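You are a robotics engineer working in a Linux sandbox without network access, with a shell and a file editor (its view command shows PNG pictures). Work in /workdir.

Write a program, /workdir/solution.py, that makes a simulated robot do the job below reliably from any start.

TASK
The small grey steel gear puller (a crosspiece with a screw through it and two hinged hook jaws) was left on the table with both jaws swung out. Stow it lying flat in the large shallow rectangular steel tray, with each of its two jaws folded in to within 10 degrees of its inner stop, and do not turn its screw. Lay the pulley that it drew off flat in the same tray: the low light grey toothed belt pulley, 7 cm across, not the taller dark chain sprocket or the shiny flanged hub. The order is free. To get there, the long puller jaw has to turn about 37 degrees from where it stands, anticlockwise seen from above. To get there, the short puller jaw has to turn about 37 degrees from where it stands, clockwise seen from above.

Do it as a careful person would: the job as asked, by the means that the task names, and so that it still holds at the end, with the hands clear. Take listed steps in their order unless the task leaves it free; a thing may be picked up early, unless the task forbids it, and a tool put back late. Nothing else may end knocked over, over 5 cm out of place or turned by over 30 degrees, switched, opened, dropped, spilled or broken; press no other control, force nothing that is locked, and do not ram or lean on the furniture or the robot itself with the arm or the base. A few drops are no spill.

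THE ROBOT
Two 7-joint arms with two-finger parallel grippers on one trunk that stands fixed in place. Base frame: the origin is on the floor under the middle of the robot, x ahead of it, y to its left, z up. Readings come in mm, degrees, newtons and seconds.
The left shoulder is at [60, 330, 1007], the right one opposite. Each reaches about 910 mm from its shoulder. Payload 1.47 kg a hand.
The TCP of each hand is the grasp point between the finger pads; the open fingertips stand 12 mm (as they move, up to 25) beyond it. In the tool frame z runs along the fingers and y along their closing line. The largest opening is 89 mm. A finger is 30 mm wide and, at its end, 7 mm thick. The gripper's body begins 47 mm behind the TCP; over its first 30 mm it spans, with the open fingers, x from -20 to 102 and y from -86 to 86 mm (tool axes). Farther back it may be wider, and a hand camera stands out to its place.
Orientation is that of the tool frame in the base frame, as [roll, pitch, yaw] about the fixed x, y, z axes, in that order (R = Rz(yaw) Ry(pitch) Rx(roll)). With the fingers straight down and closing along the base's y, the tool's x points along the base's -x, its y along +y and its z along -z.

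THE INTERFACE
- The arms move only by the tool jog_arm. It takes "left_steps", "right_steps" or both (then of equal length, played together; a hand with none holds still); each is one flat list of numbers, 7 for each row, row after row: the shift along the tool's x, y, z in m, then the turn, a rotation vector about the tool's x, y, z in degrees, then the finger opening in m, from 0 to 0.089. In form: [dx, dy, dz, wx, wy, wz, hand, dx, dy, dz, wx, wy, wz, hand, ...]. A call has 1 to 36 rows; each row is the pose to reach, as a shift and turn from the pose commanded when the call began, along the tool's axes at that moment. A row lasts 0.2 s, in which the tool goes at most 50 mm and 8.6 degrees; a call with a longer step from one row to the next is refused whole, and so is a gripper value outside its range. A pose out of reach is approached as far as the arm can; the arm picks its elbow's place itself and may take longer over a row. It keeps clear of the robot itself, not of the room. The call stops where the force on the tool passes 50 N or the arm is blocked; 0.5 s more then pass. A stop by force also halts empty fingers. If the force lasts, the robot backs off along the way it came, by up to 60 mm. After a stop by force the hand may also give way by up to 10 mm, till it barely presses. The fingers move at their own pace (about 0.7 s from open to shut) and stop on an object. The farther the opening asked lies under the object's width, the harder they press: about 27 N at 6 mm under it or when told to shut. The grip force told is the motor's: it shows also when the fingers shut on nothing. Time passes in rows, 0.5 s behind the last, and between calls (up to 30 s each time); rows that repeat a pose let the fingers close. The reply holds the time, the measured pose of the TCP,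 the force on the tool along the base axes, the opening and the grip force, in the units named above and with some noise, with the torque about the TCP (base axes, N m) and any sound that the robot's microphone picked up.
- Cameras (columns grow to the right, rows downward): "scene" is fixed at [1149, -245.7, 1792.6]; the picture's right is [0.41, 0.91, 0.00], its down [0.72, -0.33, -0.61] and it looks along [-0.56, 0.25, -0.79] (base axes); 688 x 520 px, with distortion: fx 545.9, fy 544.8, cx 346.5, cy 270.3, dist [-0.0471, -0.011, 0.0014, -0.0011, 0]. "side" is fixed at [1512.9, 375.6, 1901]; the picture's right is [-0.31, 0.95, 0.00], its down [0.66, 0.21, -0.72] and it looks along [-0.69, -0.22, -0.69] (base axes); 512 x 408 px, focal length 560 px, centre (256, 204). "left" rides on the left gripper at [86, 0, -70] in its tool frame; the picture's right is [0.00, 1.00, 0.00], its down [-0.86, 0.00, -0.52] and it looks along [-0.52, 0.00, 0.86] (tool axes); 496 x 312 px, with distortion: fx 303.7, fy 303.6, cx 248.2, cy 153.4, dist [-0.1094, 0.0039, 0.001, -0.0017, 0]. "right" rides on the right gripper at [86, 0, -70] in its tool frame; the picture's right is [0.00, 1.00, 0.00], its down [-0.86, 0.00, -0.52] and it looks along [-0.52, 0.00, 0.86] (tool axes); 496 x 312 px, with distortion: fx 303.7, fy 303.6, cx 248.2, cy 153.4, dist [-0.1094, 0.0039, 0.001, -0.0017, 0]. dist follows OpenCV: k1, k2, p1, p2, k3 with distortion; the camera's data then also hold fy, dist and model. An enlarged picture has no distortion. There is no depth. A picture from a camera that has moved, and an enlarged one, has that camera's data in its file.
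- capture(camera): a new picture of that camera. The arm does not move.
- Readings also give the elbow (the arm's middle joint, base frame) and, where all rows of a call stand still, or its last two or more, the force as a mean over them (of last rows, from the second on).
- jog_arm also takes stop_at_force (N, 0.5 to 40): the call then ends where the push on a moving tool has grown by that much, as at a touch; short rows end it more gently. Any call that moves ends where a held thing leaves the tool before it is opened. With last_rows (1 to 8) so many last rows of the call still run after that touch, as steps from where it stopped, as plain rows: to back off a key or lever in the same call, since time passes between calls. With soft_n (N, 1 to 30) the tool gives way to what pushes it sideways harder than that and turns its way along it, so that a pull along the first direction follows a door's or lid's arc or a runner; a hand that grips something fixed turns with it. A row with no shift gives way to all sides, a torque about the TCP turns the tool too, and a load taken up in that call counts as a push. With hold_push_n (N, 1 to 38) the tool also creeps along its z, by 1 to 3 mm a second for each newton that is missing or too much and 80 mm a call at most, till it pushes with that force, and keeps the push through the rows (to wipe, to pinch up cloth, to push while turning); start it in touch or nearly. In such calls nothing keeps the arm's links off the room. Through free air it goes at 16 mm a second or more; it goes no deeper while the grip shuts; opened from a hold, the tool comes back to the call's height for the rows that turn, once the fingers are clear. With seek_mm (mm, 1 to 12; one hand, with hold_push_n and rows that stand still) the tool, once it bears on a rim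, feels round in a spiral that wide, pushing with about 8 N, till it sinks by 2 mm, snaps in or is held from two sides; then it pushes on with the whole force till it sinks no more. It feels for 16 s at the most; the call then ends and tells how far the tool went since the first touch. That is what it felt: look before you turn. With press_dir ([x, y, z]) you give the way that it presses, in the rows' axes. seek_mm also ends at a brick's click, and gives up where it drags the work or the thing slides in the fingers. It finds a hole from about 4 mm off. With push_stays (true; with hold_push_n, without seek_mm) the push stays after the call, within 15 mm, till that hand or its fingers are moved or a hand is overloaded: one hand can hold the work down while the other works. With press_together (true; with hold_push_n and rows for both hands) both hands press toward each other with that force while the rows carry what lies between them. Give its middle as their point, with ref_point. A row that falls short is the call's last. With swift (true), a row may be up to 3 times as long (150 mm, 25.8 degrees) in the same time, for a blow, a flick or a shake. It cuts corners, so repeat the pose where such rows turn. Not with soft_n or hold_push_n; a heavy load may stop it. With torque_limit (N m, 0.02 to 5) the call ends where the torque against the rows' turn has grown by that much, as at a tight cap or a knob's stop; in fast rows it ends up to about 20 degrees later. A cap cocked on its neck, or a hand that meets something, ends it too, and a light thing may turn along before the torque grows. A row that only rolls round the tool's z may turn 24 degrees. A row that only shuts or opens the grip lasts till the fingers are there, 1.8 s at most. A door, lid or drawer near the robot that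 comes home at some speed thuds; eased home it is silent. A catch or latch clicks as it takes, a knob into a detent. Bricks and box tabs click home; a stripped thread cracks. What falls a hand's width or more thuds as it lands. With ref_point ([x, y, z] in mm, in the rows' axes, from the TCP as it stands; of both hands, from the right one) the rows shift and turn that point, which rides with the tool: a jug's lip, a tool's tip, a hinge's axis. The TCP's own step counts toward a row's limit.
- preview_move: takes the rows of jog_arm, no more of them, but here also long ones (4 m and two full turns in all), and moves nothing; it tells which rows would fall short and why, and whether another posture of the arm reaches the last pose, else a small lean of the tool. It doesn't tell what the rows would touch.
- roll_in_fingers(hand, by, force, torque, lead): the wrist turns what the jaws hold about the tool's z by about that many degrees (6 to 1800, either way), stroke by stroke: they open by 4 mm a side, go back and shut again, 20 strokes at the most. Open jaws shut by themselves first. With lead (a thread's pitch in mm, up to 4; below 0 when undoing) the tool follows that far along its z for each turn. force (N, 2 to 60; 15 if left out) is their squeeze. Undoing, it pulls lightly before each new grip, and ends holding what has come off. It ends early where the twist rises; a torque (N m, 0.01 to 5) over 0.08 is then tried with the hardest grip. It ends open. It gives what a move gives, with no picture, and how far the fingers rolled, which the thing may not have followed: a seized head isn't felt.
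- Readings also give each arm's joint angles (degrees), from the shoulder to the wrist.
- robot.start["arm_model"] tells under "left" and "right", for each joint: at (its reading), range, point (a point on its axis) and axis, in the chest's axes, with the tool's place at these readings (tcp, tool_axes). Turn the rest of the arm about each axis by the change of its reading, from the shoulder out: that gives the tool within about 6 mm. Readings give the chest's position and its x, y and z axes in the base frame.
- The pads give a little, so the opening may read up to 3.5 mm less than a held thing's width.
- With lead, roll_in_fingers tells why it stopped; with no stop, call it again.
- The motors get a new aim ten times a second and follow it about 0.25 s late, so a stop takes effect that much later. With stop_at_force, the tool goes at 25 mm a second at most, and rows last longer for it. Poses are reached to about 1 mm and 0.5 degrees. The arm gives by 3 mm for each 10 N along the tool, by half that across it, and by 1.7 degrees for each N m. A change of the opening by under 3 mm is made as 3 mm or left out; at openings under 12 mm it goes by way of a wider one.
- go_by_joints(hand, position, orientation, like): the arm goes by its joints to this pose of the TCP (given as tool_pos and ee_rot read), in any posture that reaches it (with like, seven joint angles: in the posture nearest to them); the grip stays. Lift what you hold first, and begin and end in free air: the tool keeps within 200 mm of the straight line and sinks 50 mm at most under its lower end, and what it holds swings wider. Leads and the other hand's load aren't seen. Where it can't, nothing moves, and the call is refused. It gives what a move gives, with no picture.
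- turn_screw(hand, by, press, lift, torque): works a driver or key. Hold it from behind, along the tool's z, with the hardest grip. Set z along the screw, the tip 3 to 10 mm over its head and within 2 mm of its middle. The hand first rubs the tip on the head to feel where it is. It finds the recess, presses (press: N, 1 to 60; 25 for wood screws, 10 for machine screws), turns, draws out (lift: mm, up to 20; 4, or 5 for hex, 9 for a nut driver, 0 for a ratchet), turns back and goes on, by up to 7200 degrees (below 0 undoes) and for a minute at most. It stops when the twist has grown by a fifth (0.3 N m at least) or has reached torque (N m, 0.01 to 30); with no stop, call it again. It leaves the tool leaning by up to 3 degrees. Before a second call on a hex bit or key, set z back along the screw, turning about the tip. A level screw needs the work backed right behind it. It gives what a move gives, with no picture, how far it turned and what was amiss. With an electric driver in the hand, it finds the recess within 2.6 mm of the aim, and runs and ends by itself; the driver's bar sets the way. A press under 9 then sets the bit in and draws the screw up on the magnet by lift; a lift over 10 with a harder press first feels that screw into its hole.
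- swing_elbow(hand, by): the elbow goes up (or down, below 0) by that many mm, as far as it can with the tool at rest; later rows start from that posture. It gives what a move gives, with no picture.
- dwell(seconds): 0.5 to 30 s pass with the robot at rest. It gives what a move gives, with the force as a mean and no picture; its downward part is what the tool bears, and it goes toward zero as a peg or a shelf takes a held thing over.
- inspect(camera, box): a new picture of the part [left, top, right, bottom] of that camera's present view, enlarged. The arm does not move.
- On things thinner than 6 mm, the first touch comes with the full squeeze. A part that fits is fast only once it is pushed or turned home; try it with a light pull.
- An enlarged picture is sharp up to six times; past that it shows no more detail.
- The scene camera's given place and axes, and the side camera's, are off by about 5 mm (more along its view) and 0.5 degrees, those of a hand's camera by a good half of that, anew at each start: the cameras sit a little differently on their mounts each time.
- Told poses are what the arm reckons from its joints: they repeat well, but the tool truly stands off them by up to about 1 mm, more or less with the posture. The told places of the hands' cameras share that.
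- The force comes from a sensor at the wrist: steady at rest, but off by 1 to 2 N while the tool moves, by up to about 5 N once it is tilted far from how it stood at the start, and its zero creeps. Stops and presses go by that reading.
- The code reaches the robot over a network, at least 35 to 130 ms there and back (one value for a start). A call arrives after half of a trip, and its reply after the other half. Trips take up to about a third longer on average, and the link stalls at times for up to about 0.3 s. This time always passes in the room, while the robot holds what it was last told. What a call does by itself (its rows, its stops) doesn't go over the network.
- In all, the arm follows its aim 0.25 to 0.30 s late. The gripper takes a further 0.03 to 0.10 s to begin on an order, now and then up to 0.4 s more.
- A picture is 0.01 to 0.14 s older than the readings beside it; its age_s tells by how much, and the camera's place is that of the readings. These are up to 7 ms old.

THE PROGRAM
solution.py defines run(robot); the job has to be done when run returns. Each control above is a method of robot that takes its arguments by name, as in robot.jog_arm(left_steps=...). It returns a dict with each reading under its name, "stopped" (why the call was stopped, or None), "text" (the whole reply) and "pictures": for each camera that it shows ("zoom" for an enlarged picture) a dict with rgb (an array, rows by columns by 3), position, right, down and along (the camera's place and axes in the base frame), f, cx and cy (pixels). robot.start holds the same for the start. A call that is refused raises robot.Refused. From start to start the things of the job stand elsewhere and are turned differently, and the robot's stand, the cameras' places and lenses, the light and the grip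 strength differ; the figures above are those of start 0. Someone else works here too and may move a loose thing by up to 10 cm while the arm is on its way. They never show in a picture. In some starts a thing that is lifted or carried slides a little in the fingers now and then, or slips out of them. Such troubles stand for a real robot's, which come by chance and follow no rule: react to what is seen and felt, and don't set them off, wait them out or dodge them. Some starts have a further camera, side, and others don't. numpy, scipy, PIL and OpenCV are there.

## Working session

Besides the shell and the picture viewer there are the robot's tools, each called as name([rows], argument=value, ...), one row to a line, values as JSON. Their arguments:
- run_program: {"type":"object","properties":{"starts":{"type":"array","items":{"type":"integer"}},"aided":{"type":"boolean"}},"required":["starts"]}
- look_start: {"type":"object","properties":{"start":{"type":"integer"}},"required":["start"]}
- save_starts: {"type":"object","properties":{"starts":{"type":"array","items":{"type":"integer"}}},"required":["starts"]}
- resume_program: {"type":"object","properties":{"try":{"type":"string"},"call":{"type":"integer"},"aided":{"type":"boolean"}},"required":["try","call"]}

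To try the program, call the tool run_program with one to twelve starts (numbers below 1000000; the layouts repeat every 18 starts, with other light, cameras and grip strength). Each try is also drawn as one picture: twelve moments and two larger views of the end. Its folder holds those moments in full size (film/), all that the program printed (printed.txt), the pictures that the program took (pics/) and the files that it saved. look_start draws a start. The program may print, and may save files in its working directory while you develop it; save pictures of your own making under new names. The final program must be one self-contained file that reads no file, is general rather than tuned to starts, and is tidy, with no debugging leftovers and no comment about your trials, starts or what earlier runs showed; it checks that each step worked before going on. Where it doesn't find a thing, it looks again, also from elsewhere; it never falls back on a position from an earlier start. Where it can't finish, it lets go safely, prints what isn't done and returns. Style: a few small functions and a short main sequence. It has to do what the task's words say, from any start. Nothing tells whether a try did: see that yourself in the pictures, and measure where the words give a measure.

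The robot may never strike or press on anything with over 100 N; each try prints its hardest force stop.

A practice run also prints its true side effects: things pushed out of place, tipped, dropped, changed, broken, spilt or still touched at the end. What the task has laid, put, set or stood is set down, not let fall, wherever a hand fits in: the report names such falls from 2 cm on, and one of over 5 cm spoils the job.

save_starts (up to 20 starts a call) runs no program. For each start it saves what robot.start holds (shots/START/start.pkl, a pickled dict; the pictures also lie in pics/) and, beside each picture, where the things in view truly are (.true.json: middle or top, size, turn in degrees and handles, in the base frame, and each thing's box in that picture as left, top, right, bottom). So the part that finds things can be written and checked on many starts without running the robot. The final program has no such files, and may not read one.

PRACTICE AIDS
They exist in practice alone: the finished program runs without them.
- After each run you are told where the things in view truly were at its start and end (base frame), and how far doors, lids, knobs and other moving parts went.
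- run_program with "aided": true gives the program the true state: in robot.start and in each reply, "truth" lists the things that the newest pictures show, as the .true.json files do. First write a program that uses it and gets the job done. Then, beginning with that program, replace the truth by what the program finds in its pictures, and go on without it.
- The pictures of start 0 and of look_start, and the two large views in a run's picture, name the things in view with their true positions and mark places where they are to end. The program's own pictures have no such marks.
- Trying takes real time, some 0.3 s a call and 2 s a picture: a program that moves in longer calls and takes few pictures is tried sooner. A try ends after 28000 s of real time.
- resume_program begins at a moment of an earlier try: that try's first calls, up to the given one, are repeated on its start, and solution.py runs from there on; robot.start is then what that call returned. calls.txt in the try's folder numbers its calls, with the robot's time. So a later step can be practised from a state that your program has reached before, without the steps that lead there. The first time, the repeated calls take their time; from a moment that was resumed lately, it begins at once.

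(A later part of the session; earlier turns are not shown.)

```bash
    free = shared & (inland > 45) & (room.gap(places) > 35) & ~work.tray.holds(places)
    return places[free], lying_costs(room, thing, places[free]) + 0.05 * np.maximum(100 - inland[free], 0)


def cheapest(costs, places):
    if not costs.size:
        return np.inf, None, None
    row, column = np.unravel_index(costs.argmin(), costs.shape)
    return costs[row, column], places[column], YAWS[row]


def plan_move(work, thing):
    """The best next move of a thing: into the tray, or to a spot from which another grip takes it there."""
    room = Room(work.heights(without=thing))
    yaws = np.arange(-180.0, 180.0, 4.0) if thing.is_round else [thing.yaw]
    spots, lying = bench_spots(work, room, thing)
    plans, halfway, onward = [], [], np.full(lying.shape, np.inf)
    for arm in work.arms:
        goals, stowed = tray_spots(work, room, thing, arm)
        for grip in thing.grips:
            taking = grip_costs(arm, room, grip, np.array([thing.place]), yaws, thing.base)[:, 0]
            yaw = yaws[taking.argmin()]
            stowing, *goal = cheapest(stowed + grip_costs(arm, room, grip, goals, YAWS, TRAY_FLOOR), goals)
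            plans.append(Plan(taking.min() + stowing, arm, grip, yaw, *goal, True))
            at_spots = grip_costs(arm, room, grip, spots, YAWS, 0.0)
            halfway.append((taking.min() + at_spots, arm, grip, yaw))
            onward = np.minimum(onward, (at_spots.min(0) if thing.is_round else at_spots) + stowing)
    for costs, arm, grip, yaw in halfway:
        cost, *spot = cheapest(costs + lying + onward, spots)
        plans.append(Plan(cost, arm, grip, yaw, *spot, False))
    return min(plans, key=lambda plan: plan.cost)


# ---------------------------------------------------------------- handling

def above(position, height):
    return position + [0, 0, height]


def reach_down(work, arm, thing, grip, yaw):
    """Bring the open fingers down around a thing, after a last look at it from close by."""
    work.rest(but=arm)
    position, angles = grip_pose(grip, thing.place, yaw, thing.base)
    arm.opening = OPEN
    work.travel(arm, above(position, 90), angles)
    fit = refine([arm.snap()], thing, thing.place, thing.yaw)
    if fit.score < 0.8 * thing.least_score or abs(fit.place - thing.place) > 6:
        raise Trouble(f'the {thing.name} is no longer where it was')
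    position, angles = grip_pose(grip, fit.place, yaw + fit.yaw - thing.yaw, thing.base)
    arm.opening = grip.opening
    arm.move(above(position, 40), angles, touch=12)
    if arm.move(position, touch=7) and arm.position[2] > position[2] + 4:
        raise Trouble(f'the hand met something on its way down to the {thing.name}')
    return position


def pick_up(work, thing, plan):
    arm = plan.arm
    position = reach_down(work, arm, thing, plan.grip, plan.yaw)
    arm.set_fingers(thing.width + 2)
    arm.set_fingers(0)
    if abs(arm.width - thing.width + 1) > 6:
        arm.set_fingers(plan.grip.opening)
        raise Trouble(f'the fingers did not close on the {thing.name} as they should')
    arm.load = thing
    arm.move(above(position, 12))


def tray_has_stayed(work, arm):
    tray = work.tray
    fit = refine([arm.snap()], tray, tray.place, tray.yaw)
    return fit.score > 0.4 and abs(fit.place - tray.place) < 12


def set_down(work, thing, plan):
    """Carry the thing to its spot, lower it until it rests there, and let go."""
    arm, grip, spot, yaw = plan.arm, plan.grip, plan.spot, plan.spot_yaw
    base = TRAY_FLOOR if plan.to_tray else 0.0
    position, angles = grip_pose(grip, spot, yaw, base)
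    work.travel(arm, above(position, 90), angles)
    if plan.to_tray:
        tray_has_stayed(work, arm)
    arm.move(above(position, 45))
    if not arm.move(above(position, -8), touch=6):
        raise Trouble(f'the {thing.name} found nothing to rest on')
    arm.load = None
    thing.place, thing.yaw, thing.base = spot, yaw, base
    arm.set_fingers(grip.opening)
    arm.move(above(arm.position, 50))
    arm.opening = OPEN


def fold_jaws(work):
    """Close the fingers over the ends of both jaws, with the fingertips just above the tray's floor."""
    puller = work.puller
    room = Room(work.heights(without=puller))
    cost, arm, grip = min(((grip_costs(arm, room, grip, np.array([puller.place]), [puller.yaw], puller.base)[0, 0], arm, grip)
                           for arm in work.arms for grip in FOLD_GRIPS), key=lambda choice: choice[0])
    position = reach_down(work, arm, puller, grip, puller.yaw)
    for openings in np.arange(85.0, 13.0, -4.0).reshape(-1, 2):
        arm.play([arm.row(above(position, fingertip(max(opening - 4, 18)) - fingertip(OPEN)), arm.axes, opening)
                  for opening in openings])
    arm.set_fingers(35)
    arm.move(above(arm.position, 50))
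    arm.opening = OPEN


# ---------------------------------------------------------------- the job

def is_stowed(work, thing):
    return (work.tray.place is not None and thing.place is not None and thing.base == TRAY_FLOOR
            and work.tray.holds(thing.on_bench(thing.border())).all())


def still_to_do(work):
    jobs = [f'the {thing.name} is not in the tray' for thing in (work.puller, work.pulley) if not is_stowed(work, thing)]
    return jobs + ([] if work.puller.is_folded() else ["the puller's jaws are not folded in"])


def look_again(work, things):
    if not all(thing.place is not None and look_for(work, thing, thing.place) for thing in things):
        survey(work)
    for thing in work.things:
        if thing.place is None:
            raise Trouble(f'the {thing.name} was not found')


def next_step(work):
    """Do the next step of the job, and tell which things it may have moved."""
    if is_stowed(work, work.puller) and not work.puller.is_folded():
        fold_jaws(work)
        return [work.puller]
    for thing in (work.puller, work.pulley):
        if not is_stowed(work, thing):
            plan = plan_move(work, thing)
            if np.isfinite(plan.cost):
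                pick_up(work, thing, plan)
                set_down(work, thing, plan)
                return [thing]
    raise Trouble('there is no clear way to the tray')


def run(robot):
    work = Workplace(robot)
    unsure = work.things
    for _ in range(12):
        try:
            look_again(work, unsure)
            if still_to_do(work):
                unsure = next_step(work)
            elif unsure is work.things:
                break
            else:
                unsure = work.things
        except (Trouble, robot.Refused) as trouble:
            print('Looking again:', trouble)
            unsure = work.things
    work.rest()
    for job in still_to_do(work):
        print('Not done:', job)
E
cat > dev/hook.py <<'E'


# ======== development hook
import pickle as _pk, time as _tm, builtins as _bi
_log = open('log.txt', 'w'); _T = {}; _views = []; _n = [0]; _t0 = _tm.time()
np.set_printoptions(precision=2, suppress=True, linewidth=220, legacy='1.25')
def _f(x):
    if isinstance(x, (complex, np.complexfloating)): return f'({x.real:.1f},{x.imag:.1f})'
    if isinstance(x, (float, np.floating)): return f'{x:.2f}'
    if isinstance(x, Arm): return x.side
    if isinstance(x, Thing): return x.name
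    if isinstance(x, View): return f'v{x.idx}'
    if isinstance(x, (Workplace, HeightMap, Room)): return ''
    if isinstance(x, (list, tuple)): return '[' + ' '.join(map(_f, x[:8])) + ']'
    return str(x)
def _say(*a):
    _bi.print(f'{_tm.time()-_t0:4.0f}s #{_n[0]}', *map(_f, a), file=_log, flush=True)
def print(*a):
    _bi.print(f'#{_n[0]}', *a); _say('!!', *a)
def _tr():
    g = _T.get; o = ''
    for n, k in (('two-jaw gear puller', 'puller'), ('toothed timing pulley', 'pulley'), ('stainless drip tray', 'tray')):
        if g(n): o += f" {k} {[int(v) for v in g(n)['centre']]} y{g(n)['yaw']:.0f} t{g(n)['tilt']}"
    return o + ' jaws/screw ' + str([g(n, {}).get('now') for n in ('long puller jaw', 'short puller jaw', 'puller forcing screw')])
class _Rob:
    def __init__(s, r): s.r = r; s.start = r.start; s.Refused = r.Refused; s.last = ''; s.note(r.start)
    def note(s, rep):
        for t in rep.get('truth', []): _T[t['name']] = t
        if _T and _tr() != s.last: s.last = _tr(); _say('   TRUE', s.last)
    def __getattr__(s, name):
        def call(**kw):
            _n[0] += 1
            rep = getattr(s.r, name)(**kw)
            if name == 'jog_arm':
                side = 'left' if 'left_steps' in kw else 'right'
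                odd = [l for l in rep['text'].split('\n') if not l.startswith(('left_', 'right_', 'chest', 't:')) and 'joints allow' not in l and 'mean' not in l]
                _say('     jog', side[0], len(kw[side+'_steps'])//7, kw.get('stop_at_force', ''), 't', rep['t'], rep[side+'_tool_pos'], rep[side+'_ee_rot'], 'w', rep[side+'_grip_width'], rep[side+'_grasp_force'], 'F', rep[side+'_wrist_force'], 'q', str([round(q) for q in rep[side+'_joint angles']]), *(['ODD', str(odd)] if odd else []))
            s.note(rep)
            return rep
        return call
def _wrapf(name, pre=False):
    f = globals().get(name)
    if f is None: return
    def g(*a, **k):
        if pre: _say('>', name, *a)
        r = f(*a, **k)
        if not pre: _say(name, *(a if name != 'fit_mount' else [sum(len(m[2]) for m in a[0])]), '->', r)
        return r
    globals()[name] = g
for _x in ('sightings', 'measure_jaws', 'plan_move', 'plan_fold', 'fit_mount', 'tray_has_stayed', 'look_for'): _wrapf(_x)
for _x in ('survey', 'pick_up', 'set_down', 'fold_jaws', 'recover'): _wrapf(_x, True)
_rf = refine
def refine(views, *a, **k):
    r = _rf(views, *a, **k)
    if len(views) == 1: _say('refine1', views, *a, '->', r)
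    return r
_vi = View.__init__
def _vinit(s, pic, arm):
    _vi(s, pic, arm); s.idx = len(_views); s.side = arm.side; s.truth = dict(_T); s.call = _n[0]; _views.append(s)
View.__init__ = _vinit
_W = []; _wi = Workplace.__init__
def _winit(s, r): _wi(s, r); _W.append(s)
Workplace.__init__ = _winit
_run = run
def run(robot):
    try: _run(_Rob(robot))
    finally:
        _pk.dump(dict(views=[v.__dict__ for v in _views], clutter=_W[0].clutter.astype(np.uint8), bench=_W[0].bench, start={k: v for k, v in robot.start.items() if k != 'pictures'}), open('views.pkl', 'wb'))
E
cat > mk.sh <<'E'
#!/bin/bash
cd /workdir
if [ "$1" = clean ]; then cp dev/main.py solution.py; else cat dev/main.py dev/hook.py $1 > solution.py; fi
python3 -m py_compile solution.py && (cd dev; python3 -c "import main")
E
chmod +x mk.sh; python3 - <<'E'
s=open('/workdir/dev/main.py').read()
s=s.replace("""        angles = self.angles.copy() if angles is None else np.array(angles, float)
        bearing = self.bearing(flat(position))
        angles[0] = bearing + wrap(angles[0] - bearing)
""","""        bearing = self.bearing(flat(position))
        angles = self.angles if angles is None else np.array([bearing + wrap(angles[0] - bearing), *angles[1:]])
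""")
open('/workdir/dev/main.py','w').write(s)
E
./mk.sh; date
```

```text
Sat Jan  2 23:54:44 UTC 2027
```

run_program(starts=[0], aided=true)

```text
start 0: the program ran to its end; ended at 368 s after 215 calls; force stops 0; side effects: none; picture: runs/007_start0/film.png
truly, at the start (base frame, mm): two-jaw gear puller middle [667.0, 116.0, 871.0], turned -56.0 degrees; drip tray top [604.0, -337.0, 864.0], turned 122.0 degrees; long puller jaw middle [655.0, 69.0, 868.0], turned to 35.0 degrees (shut -4.0, open 45.0); short puller jaw middle [711.0, 103.0, 868.0], turned to 35.0 degrees (shut -4.0, open 45.0); toothed timing pulley middle [708.0, 446.0, 873.0], turned -104.0 degrees; pitted thin-wall tube middle [542.0, 304.0, 925.0], turned 0.0 degrees; black step pulley middle [528.0, 224.0, 888.0], turned 0.0 degrees; split coupling cover middle [524.0, -40.0, 892.0], turned 0.0 degrees; wide steel tube middle [630.0, 310.0, 924.0], turned 0.0 degrees; flanged chain sprocket middle [631.0, 223.0, 887.0], turned 0.0 degrees; puller forcing screw middle [639.0, 157.0, 868.0], turned to 1440.0 degrees (shut 0.0, open 6912.0); seamed steel pipe middle [712.0, 303.0, 925.0], turned 0.0 degrees; dark v-belt sheave middle [648.0, -46.0, 872.0], turned 0.0 degrees; polished stepped shaft middle [673.0, 22.0, 873.0], turned 0.0 degrees; stainless drip tray middle [604.0, -337.0, 870.0], turned 122.0 degrees; narrow rusty pipe middle [788.0, 305.0, 925.0], turned 0.0 degrees
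truly, at the end (base frame, mm): two-jaw gear puller middle [577.0, -351.0, 875.0], turned 36.0 degrees; drip tray top [604.0, -337.0, 864.0], turned 122.0 degrees; long puller jaw middle [614.0, -351.0, 872.0], turned to -3.8 degrees (shut -4.0, open 45.0); short puller jaw middle [593.0, -321.0, 872.0], turned to -3.0 degrees (shut -4.0, open 45.0); toothed timing pulley middle [680.0, -302.0, 877.0], turned 74.0 degrees; pitted thin-wall tube middle [542.0, 304.0, 925.0], turned 0.0 degrees; black step pulley middle [528.0, 224.0, 888.0], turned 0.0 degrees; puller forcing screw middle [537.0, -380.0, 872.0], turned to 1439.9 degrees (shut 0.0, open 6912.0); wide steel tube middle [630.0, 310.0, 924.0], turned 0.0 degrees; stainless drip tray middle [604.0, -337.0, 870.0], turned 122.0 degrees; flanged chain sprocket middle [631.0, 224.0, 887.0], turned 0.0 degrees; split coupling cover middle [524.0, -40.0, 892.0], turned 0.0 degrees; seamed steel pipe middle [712.0, 303.0, 925.0], turned 0.0 degrees
truly, parts that move: long puller jaw turns from -4 (shut) to 45 (open) degrees: 35 at the start, -4 to 35.1 on the way, -3.8 at the end; short puller jaw turns from -4 (shut) to 45 (open) degrees: 35 at the start, -4 to 35 on the way, -3 at the end; puller forcing screw turns from 0 (shut) to 6912 (open) degrees: 1440 at the start, 1439.9 to 1440 on the way, 1439.9 at the end; bearing inner ring turns from 0 (shut) to 360 (open) degrees: 0 at the start, 0 to 0 on the way, 0 at the end; black valve button slides from 0 (shut) to 4 (open) mm: -0 at the start, -0 to -0 on the way, -0 at the end; puller screw point slides from 0 (shut) to 24 (open) mm: 5 at the start, 5 to 5 on the way, 5 at the end
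solution.py:556: RuntimeWarning: overflow encountered in multiply
  self.gaps = np.array([np.minimum(MAP_CELL * cv2.distanceTransform(
```

```bash
cd /workdir; d=$(ls -d runs/* | tail -1); grep -v "  jog.*\]$" $d/log.txt | cut -c1-230; grep ODD $d/log.txt | cut -c1-330 | head
```

```text
   0s #0    TRUE  puller [667, 116, 871] y-56 t0 pulley [708, 446, 873] y-104 t0 tray [604, -337, 870] y122 t0 jaws/screw [35.0, 35.0, 1440.0]
   0s #0 > survey 
  33s #31 fit_mount 909 -> [-0.15  3.14  3.59  0.08 -0.08 -0.14]
  43s #36 fit_mount 944 -> [-0.17  3.15  3.59  0.08 -0.08 -0.14]
  73s #64 fit_mount 1021 -> [-0.29 -0.14  1.2   0.17 -0.03 -0.01]
  87s #71 fit_mount 1200 -> [-0.26  0.11  1.25  0.2  -0.04 -0.02]
  91s #71 sightings [v0 v1 v2 v3 v4 v5 v6 v7] tray 6 -> [[0.82 (604.9,-336.4) -57.79 -0.46] [0.51 (720.8,-92.7) -88.69 -3.69] [0.48 (720.9,150.7) 88.09 -1.08] [0.43 (760.8,181.2) -1.77 1.16] [0.38 (548.5,342.1) 0.00 -0.94] [0.33 (
 100s #78 sightings [v27 v28] tray 3 -> [[0.85 (605.3,-336.5) -58.00 -0.26] [0.69 (587.5,-347.8) -58.33 -2.67] [0.55 (630.8,-320.8) -58.05 -2.41]]
 100s #78 look_for  tray (604.9,-336.4) -> True
 107s #78 sightings [v0 v1 v2 v3 v4 v5 v6 v7] puller 6 -> [[0.61 (665.9,116.5) -55.82 0.23] [0.39 (865.0,33.1) 0.40 0.20] [0.37 (774.1,36.1) -89.35 2.31] [0.30 (726.8,38.1) -87.13 -5.19] [0.28 (879.5,-162.9) -89.66 -1.96] [0.24 (5
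 120s #85 sightings [v29 v30] puller 3 -> [[0.66 (665.9,116.6) -55.81 -0.35] [0.34 (724.0,38.6) -89.16 -1.04] [0.29 (660.1,30.7) -86.76 1.09]]
 120s #85 measure_jaws [v29 v30] puller -> [36.00 35.00]
 120s #85 look_for  puller (665.9,116.5) -> True
 123s #85 sightings [v0 v1 v2 v3 v4 v5 v6 v7] pulley 6 -> [[0.75 (706.9,446.7) 0.00 0.90] [0.30 (640.0,-51.5) 0.00 0.42] [0.29 (652.2,-34.6) 0.00 -1.66] [0.25 (977.9,341.3) 0.00 -3.40] [0.23 (512.0,225.2) 0.00 1.23] [0.20 (900.8,-
 129s #89 sightings [v31 v32] pulley 3 -> [[0.87 (707.0,446.5) 0.00 1.63] [0.29 (787.7,242.1) 0.00 -0.71] [0.28 (712.9,250.6) 0.00 1.36]]
 129s #89 look_for  pulley (706.9,446.7) -> True
 138s #89 plan_move  puller -> [22.64 left [0 0 0 (-12.5,1.0) 26.28 56] -55.81 (538.0,102.0) 20.00 False]
 138s #89 > pick_up  puller [22.64 left [0 0 0 (-12.5,1.0) 26.28 56] -55.81 (538.0,102.0) 20.00 False]
 147s #92 refine1 [v33] puller (665.9,116.6) -55.81 -> [0.73 (666.5,117.2) -55.86 0.00]
 155s #97    TRUE  puller [666, 116, 882] y-56 t0 pulley [708, 446, 873] y-104 t0 tray [604, -337, 870] y122 t0 jaws/screw [35.0, 35.0, 1439.9]
 155s #97 > set_down  puller [22.64 left [0 0 0 (-12.5,1.0) 26.28 56] -55.81 (538.0,102.0) 20.00 False]
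 157s #98    TRUE  puller [665, 117, 966] y-55 t22 pulley [708, 446, 873] y-104 t0 tray [604, -337, 870] y122 t0 jaws/screw [35.0, 35.0, 1439.9]
 161s #99    TRUE  puller [538, 102, 966] y20 t22 pulley [708, 446, 873] y-104 t0 tray [604, -337, 870] y122 t0 jaws/screw [35.0, 35.0, 1439.9]
 162s #100    TRUE  puller [537, 101, 959] y20 t22 pulley [708, 446, 873] y-104 t0 tray [604, -337, 870] y122 t0 jaws/screw [35.0, 35.0, 1439.9]
 164s #101    TRUE  puller [536, 102, 914] y20 t22 pulley [708, 446, 873] y-104 t0 tray [604, -337, 870] y122 t0 jaws/screw [35.1, 35.0, 1439.9]
 167s #102    TRUE  puller [539, 102, 871] y20 t0 pulley [708, 446, 873] y-104 t0 tray [604, -337, 870] y122 t0 jaws/screw [35.1, 35.0, 1439.9]
 168s #103    TRUE  puller [539, 102, 871] y19 t0 pulley [708, 446, 873] y-104 t0 tray [604, -337, 870] y122 t0 jaws/screw [35.1, 35.0, 1439.9]
 176s #109 sightings [v34 v35] puller 3 -> [[0.68 (538.5,102.1) 19.50 0.38] [0.28 (553.9,35.6) -83.99 0.34] [0.22 (598.8,25.6) 93.67 -1.32]]
 176s #109 measure_jaws [v34 v35] puller -> [34.50 35.00]
 176s #109 look_for  puller (538.0,102.0) -> True
 186s #109 plan_move  puller -> [13.13 right [0 0 0 (-12.5,1.0) 26.28 56] 19.50 (583.1,-338.7) 20.00 True]
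 186s #109 > pick_up  puller [13.13 right [0 0 0 (-12.5,1.0) 26.28 56] 19.50 (583.1,-338.7) 20.00 True]
 201s #114 refine1 [v36] puller (538.5,102.1) 19.50 -> [0.74 (539.2,101.3) 19.35 0.00]
 209s #118    TRUE  puller [539, 101, 871] y19 t0 pulley [708, 446, 873] y-104 t0 tray [604, -337, 870] y122 t0 jaws/screw [35.1, 34.9, 1439.9]
 210s #119    TRUE  puller [540, 101, 882] y19 t0 pulley [708, 446, 873] y-104 t0 tray [604, -337, 870] y122 t0 jaws/screw [35.1, 34.9, 1439.9]
 210s #119 > set_down  puller [13.13 right [0 0 0 (-12.5,1.0) 26.28 56] 19.50 (583.1,-338.7) 20.00 True]
 211s #120    TRUE  puller [540, 101, 967] y19 t0 pulley [708, 446, 873] y-104 t0 tray [604, -337, 870] y122 t0 jaws/screw [35.1, 34.9, 1439.9]
 215s #121    TRUE  puller [584, -339, 968] y20 t0 pulley [708, 446, 873] y-104 t0 tray [604, -337, 870] y122 t0 jaws/screw [35.1, 34.9, 1439.9]
 216s #122    TRUE  puller [584, -338, 964] y20 t0 pulley [708, 446, 873] y-104 t0 tray [604, -337, 870] y122 t0 jaws/screw [35.1, 34.9, 1439.9]
 217s #123 refine1 [v37] tray (605.3,-336.5) -58.00 -> [0.98 (603.5,-337.6) -57.72 0.00]
 217s #123 tray_has_stayed  right -> True
 218s #124    TRUE  puller [584, -338, 919] y20 t0 pulley [708, 446, 873] y-104 t0 tray [604, -337, 870] y122 t0 jaws/screw [35.1, 34.9, 1439.9]
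 221s #125    TRUE  puller [584, -338, 875] y20 t0 pulley [708, 446, 873] y-104 t0 tray [604, -337, 870] y122 t0 jaws/screw [35.1, 34.9, 1439.9]
 228s #132 sightings [v38 v39] puller 3 -> [[0.64 (584.1,-338.9) 20.36 5.00] [0.30 (436.4,-322.4) -142.17 -0.61] [0.19 (552.8,-487.6) -155.85 1.94]]
 228s #132 measure_jaws [v38 v39] puller -> [35.00 35.50]
 228s #132 look_for  puller (583.1,-338.7) -> True
 228s #132 > fold_jaws 
 232s #135 refine1 [v40] puller (584.1,-338.9) 20.36 -> [0.69 (583.4,-339.4) 20.29 4.00]
 236s #138    TRUE  puller [584, -338, 875] y20 t0 pulley [708, 446, 873] y-104 t0 tray [604, -337, 870] y122 t0 jaws/screw [33.4, 32.9, 1439.9]
 237s #139    TRUE  puller [584, -338, 875] y20 t0 pulley [708, 446, 873] y-104 t0 tray [604, -337, 870] y122 t0 jaws/screw [28.8, 29.3, 1439.9]
 238s #140    TRUE  puller [584, -338, 875] y20 t0 pulley [708, 446, 873] y-104 t0 tray [604, -337, 870] y122 t0 jaws/screw [21.5, 22.2, 1439.9]
 239s #141    TRUE  puller [584, -338, 875] y20 t0 pulley [708, 446, 873] y-104 t0 tray [604, -337, 870] y122 t0 jaws/screw [9.4, 14.0, 1439.9]
 240s #142    TRUE  puller [584, -338, 875] y20 t0 pulley [708, 446, 873] y-104 t0 tray [604, -337, 870] y122 t0 jaws/screw [5.3, 8.2, 1439.9]
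 241s #143    TRUE  puller [584, -338, 875] y20 t0 pulley [708, 446, 873] y-104 t0 tray [604, -337, 870] y122 t0 jaws/screw [-1.4, 1.9, 1439.9]
 242s #144    TRUE  puller [580, -338, 875] y21 t0 pulley [708, 446, 873] y-104 t0 tray [604, -337, 870] y122 t0 jaws/screw [-4.0, -4.0, 1439.9]
 243s #145    TRUE  puller [577, -340, 875] y23 t0 pulley [708, 446, 873] y-104 t0 tray [604, -337, 870] y122 t0 jaws/screw [-4.0, -4.0, 1439.9]
 245s #146    TRUE  puller [577, -351, 875] y36 t0 pulley [708, 446, 873] y-104 t0 tray [604, -337, 870] y122 t0 jaws/screw [-4.0, -4.0, 1439.9]
 246s #147    TRUE  puller [577, -351, 875] y36 t0 pulley [708, 446, 873] y-104 t0 tray [604, -337, 870] y122 t0 jaws/screw [-3.8, -3.0, 1439.9]
 253s #153 sightings [v41 v42] puller 3 -> [[0.67 (576.8,-351.7) 35.80 5.13] [0.24 (490.7,-409.3) -147.48 5.73] [0.20 (554.5,-491.9) -152.56 -1.31]]
 253s #153 measure_jaws [v41 v42] puller -> [-4.50 -2.00]
 253s #153 look_for  puller (584.1,-338.9) -> True
 255s #153 plan_move  pulley -> [26.96 left [0 0 0 (0.0,0.0) 21.19 83] 84.00 (538.0,102.0) -60.00 False]
 255s #153 > pick_up  pulley [26.96 left [0 0 0 (0.0,0.0) 21.19 83] 84.00 (538.0,102.0) -60.00 False]
 262s #158 refine1 [v43] pulley (707.0,446.5) 0.00 -> [0.83 (707.5,443.8) 0.00 0.00]
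 268s #162    TRUE  puller [577, -351, 875] y36 t0 pulley [707, 446, 873] y-104 t0 tray [604, -337, 870] y122 t0 jaws/screw [-3.8, -3.0, 1439.9]
 270s #163    TRUE  puller [577, -351, 875] y36 t0 pulley [708, 445, 884] y-104 t0 tray [604, -337, 870] y122 t0 jaws/screw [-3.8, -3.0, 1439.9]
 270s #163 > set_down  pulley [26.96 left [0 0 0 (0.0,0.0) 21.19 83] 84.00 (538.0,102.0) -60.00 False]
 272s #164    TRUE  puller [577, -351, 875] y36 t0 pulley [708, 446, 1039] y-104 t2 tray [604, -337, 870] y122 t0 jaws/screw [-3.8, -3.0, 1439.9]
 276s #165    TRUE  puller [577, -351, 875] y36 t0 pulley [562, 151, 1039] y133 t0 tray [604, -337, 870] y122 t0 jaws/screw [-3.8, -3.0, 1439.9]
 278s #166    TRUE  puller [577, -351, 875] y36 t0 pulley [539, 99, 1039] y112 t0 tray [604, -337, 870] y122 t0 jaws/screw [-3.8, -3.0, 1439.9]
 279s #167    TRUE  puller [577, -351, 875] y36 t0 pulley [540, 100, 963] y112 t0 tray [604, -337, 870] y122 t0 jaws/screw [-3.8, -3.0, 1439.9]
 280s #168    TRUE  puller [577, -351, 875] y36 t0 pulley [539, 99, 918] y112 t0 tray [604, -337, 870] y122 t0 jaws/screw [-3.8, -3.0, 1439.9]
 283s #169    TRUE  puller [577, -351, 875] y36 t0 pulley [538, 100, 873] y112 t0 tray [604, -337, 870] y122 t0 jaws/screw [-3.8, -3.0, 1439.9]
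 291s #176 sightings [v44 v45] pulley 3 -> [[0.74 (537.8,101.0) 0.00 0.49] [0.29 (531.9,-63.4) 0.00 1.18] [0.28 (647.4,226.8) 0.00 0.41]]
 291s #176 look_for  pulley (538.0,102.0) -> True
 292s #176 plan_move  pulley -> [18.12 right [0 0 0 (0.0,0.0) 21.19 83] 68.00 (678.5,-302.6) 30.00 True]
 292s #176 > pick_up  pulley [18.12 right [0 0 0 (0.0,0.0) 21.19 83] 68.00 (678.5,-302.6) 30.00 True]
 301s #181 refine1 [v46] pulley (537.8,101.0) 0.00 -> [0.87 (537.6,98.8) 0.00 0.00]
 309s #186    TRUE  puller [577, -351, 875] y36 t0 pulley [538, 99, 884] y112 t1 tray [604, -337, 870] y122 t0 jaws/screw [-3.8, -3.0, 1439.9]
 309s #186 > set_down  pulley [18.12 right [0 0 0 (0.0,0.0) 21.19 83] 68.00 (678.5,-302.6) 30.00 True]
 311s #187    TRUE  puller [577, -351, 875] y36 t0 pulley [538, 99, 974] y112 t0 tray [604, -337, 870] y122 t0 jaws/screw [-3.8, -3.0, 1439.9]
 316s #188    TRUE  puller [577, -351, 875] y36 t0 pulley [678, -302, 973] y74 t1 tray [604, -337, 870] y122 t0 jaws/screw [-3.8, -3.0, 1439.9]
 317s #189    TRUE  puller [577, -351, 875] y36 t0 pulley [680, -302, 967] y74 t0 tray [604, -337, 870] y122 t0 jaws/screw [-3.8, -3.0, 1439.9]
 317s #190 refine1 [v47] tray (605.3,-336.5) -58.00 -> [0.91 (606.0,-335.9) -58.18 0.00]
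 317s #190 tray_has_stayed  right -> True
 319s #191    TRUE  puller [577, -351, 875] y36 t0 pulley [678, -302, 921] y74 t1 tray [604, -337, 870] y122 t0 jaws/screw [-3.8, -3.0, 1439.9]
 323s #192    TRUE  puller [577, -351, 875] y36 t0 pulley [680, -302, 877] y74 t0 tray [604, -337, 870] y122 t0 jaws/screw [-3.8, -3.0, 1439.9]
 329s #199 sightings [v48 v49] pulley 3 -> [[0.70 (680.3,-303.1) 0.00 4.12] [0.39 (648.4,-70.3) 0.00 15.40] [0.20 (750.4,-39.4) 0.00 4.52]]
 329s #199 look_for  pulley (678.5,-302.6) -> True
 333s #204 sightings [v50 v51] tray 3 -> [[0.89 (604.0,-337.6) -57.95 -1.37] [0.58 (581.8,-351.3) -57.94 -0.15] [0.56 (626.6,-323.4) -58.10 -1.74]]
 333s #204 look_for  tray (605.3,-336.5) -> True
 337s #209 sightings [v52 v53] puller 3 -> [[0.65 (576.9,-351.8) 35.90 4.63] [0.25 (443.6,-330.8) -143.93 2.81] [0.19 (531.6,-493.0) -53.40 2.81]]
 337s #209 measure_jaws [v52 v53] puller -> [-4.00 -1.50]
 337s #209 look_for  puller (576.8,-351.7) -> True
 341s #213 sightings [v54 v55] pulley 3 -> [[0.70 (680.2,-303.2) 0.00 4.82] [0.42 (654.1,-39.0) 0.00 1.21] [0.33 (651.7,-68.8) 0.00 5.14]]
 341s #213 look_for  pulley (680.3,-303.1) -> True
 167s #102      jog l 14 6 t 168.70 [526.10 98.20 887.10] [179.80 -0.30 20.20] w 41.50 26.80 F [0.20 0.40 0.50] q [41, 15, -15, 113, 5, 53, 43] ODD ["stopped in row 12 (left hand): the force on the tool changed by as much as was asked; the commanded pose now lies on the row's line, as far along as the tool got"]
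 221s #125      jog r 14 6 t 220.10 [571.60 -342.10 891.10] [179.90 -0.40 20.20] w 41.50 26.60 F [-0.50 0.10 -1.70] q [-38, 16, 39, 114, -12, 54, -13] ODD ["stopped in row 13 (right hand): the force on the tool changed by as much as was asked; the commanded pose now lies on the row's line, as far along as the tool got"]
 243s #145      jog r 2  t 250.60 [638.60 -323.90 890.80] [179.90 -0.10 15.20] w 25.50 0.10 F [-0.10 0.20 0.10] q [-33, 31, 41, 96, -23, 61, 0] ODD ['stopped in row 2 (right hand): the held thing left the tool; the commanded pose is now the measured one']
 283s #169      jog l 14 6 t 299.50 [537.00 102.10 881.40] [180.00 -0.10 -59.70] w 70.50 26.40 F [0.40 -0.10 -3.00] q [38, 17, -13, 111, 5, 53, -38] ODD ["stopped in row 12 (left hand): the force on the tool changed by as much as was asked; the commanded pose now lies on the row's line, as far along as the tool got"]
 323s #192      jog r 13 6 t 341.70 [679.50 -302.80 885.40] [179.70 -0.20 30.00] w 69.90 26.60 F [0.40 0.40 -2.50] q [-33, 45, 51, 83, -36, 69, -7] ODD ["stopped in row 13 (right hand): the force on the tool changed by as much as was asked; the commanded pose now lies on the row's line, as far along as the tool got"]
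```

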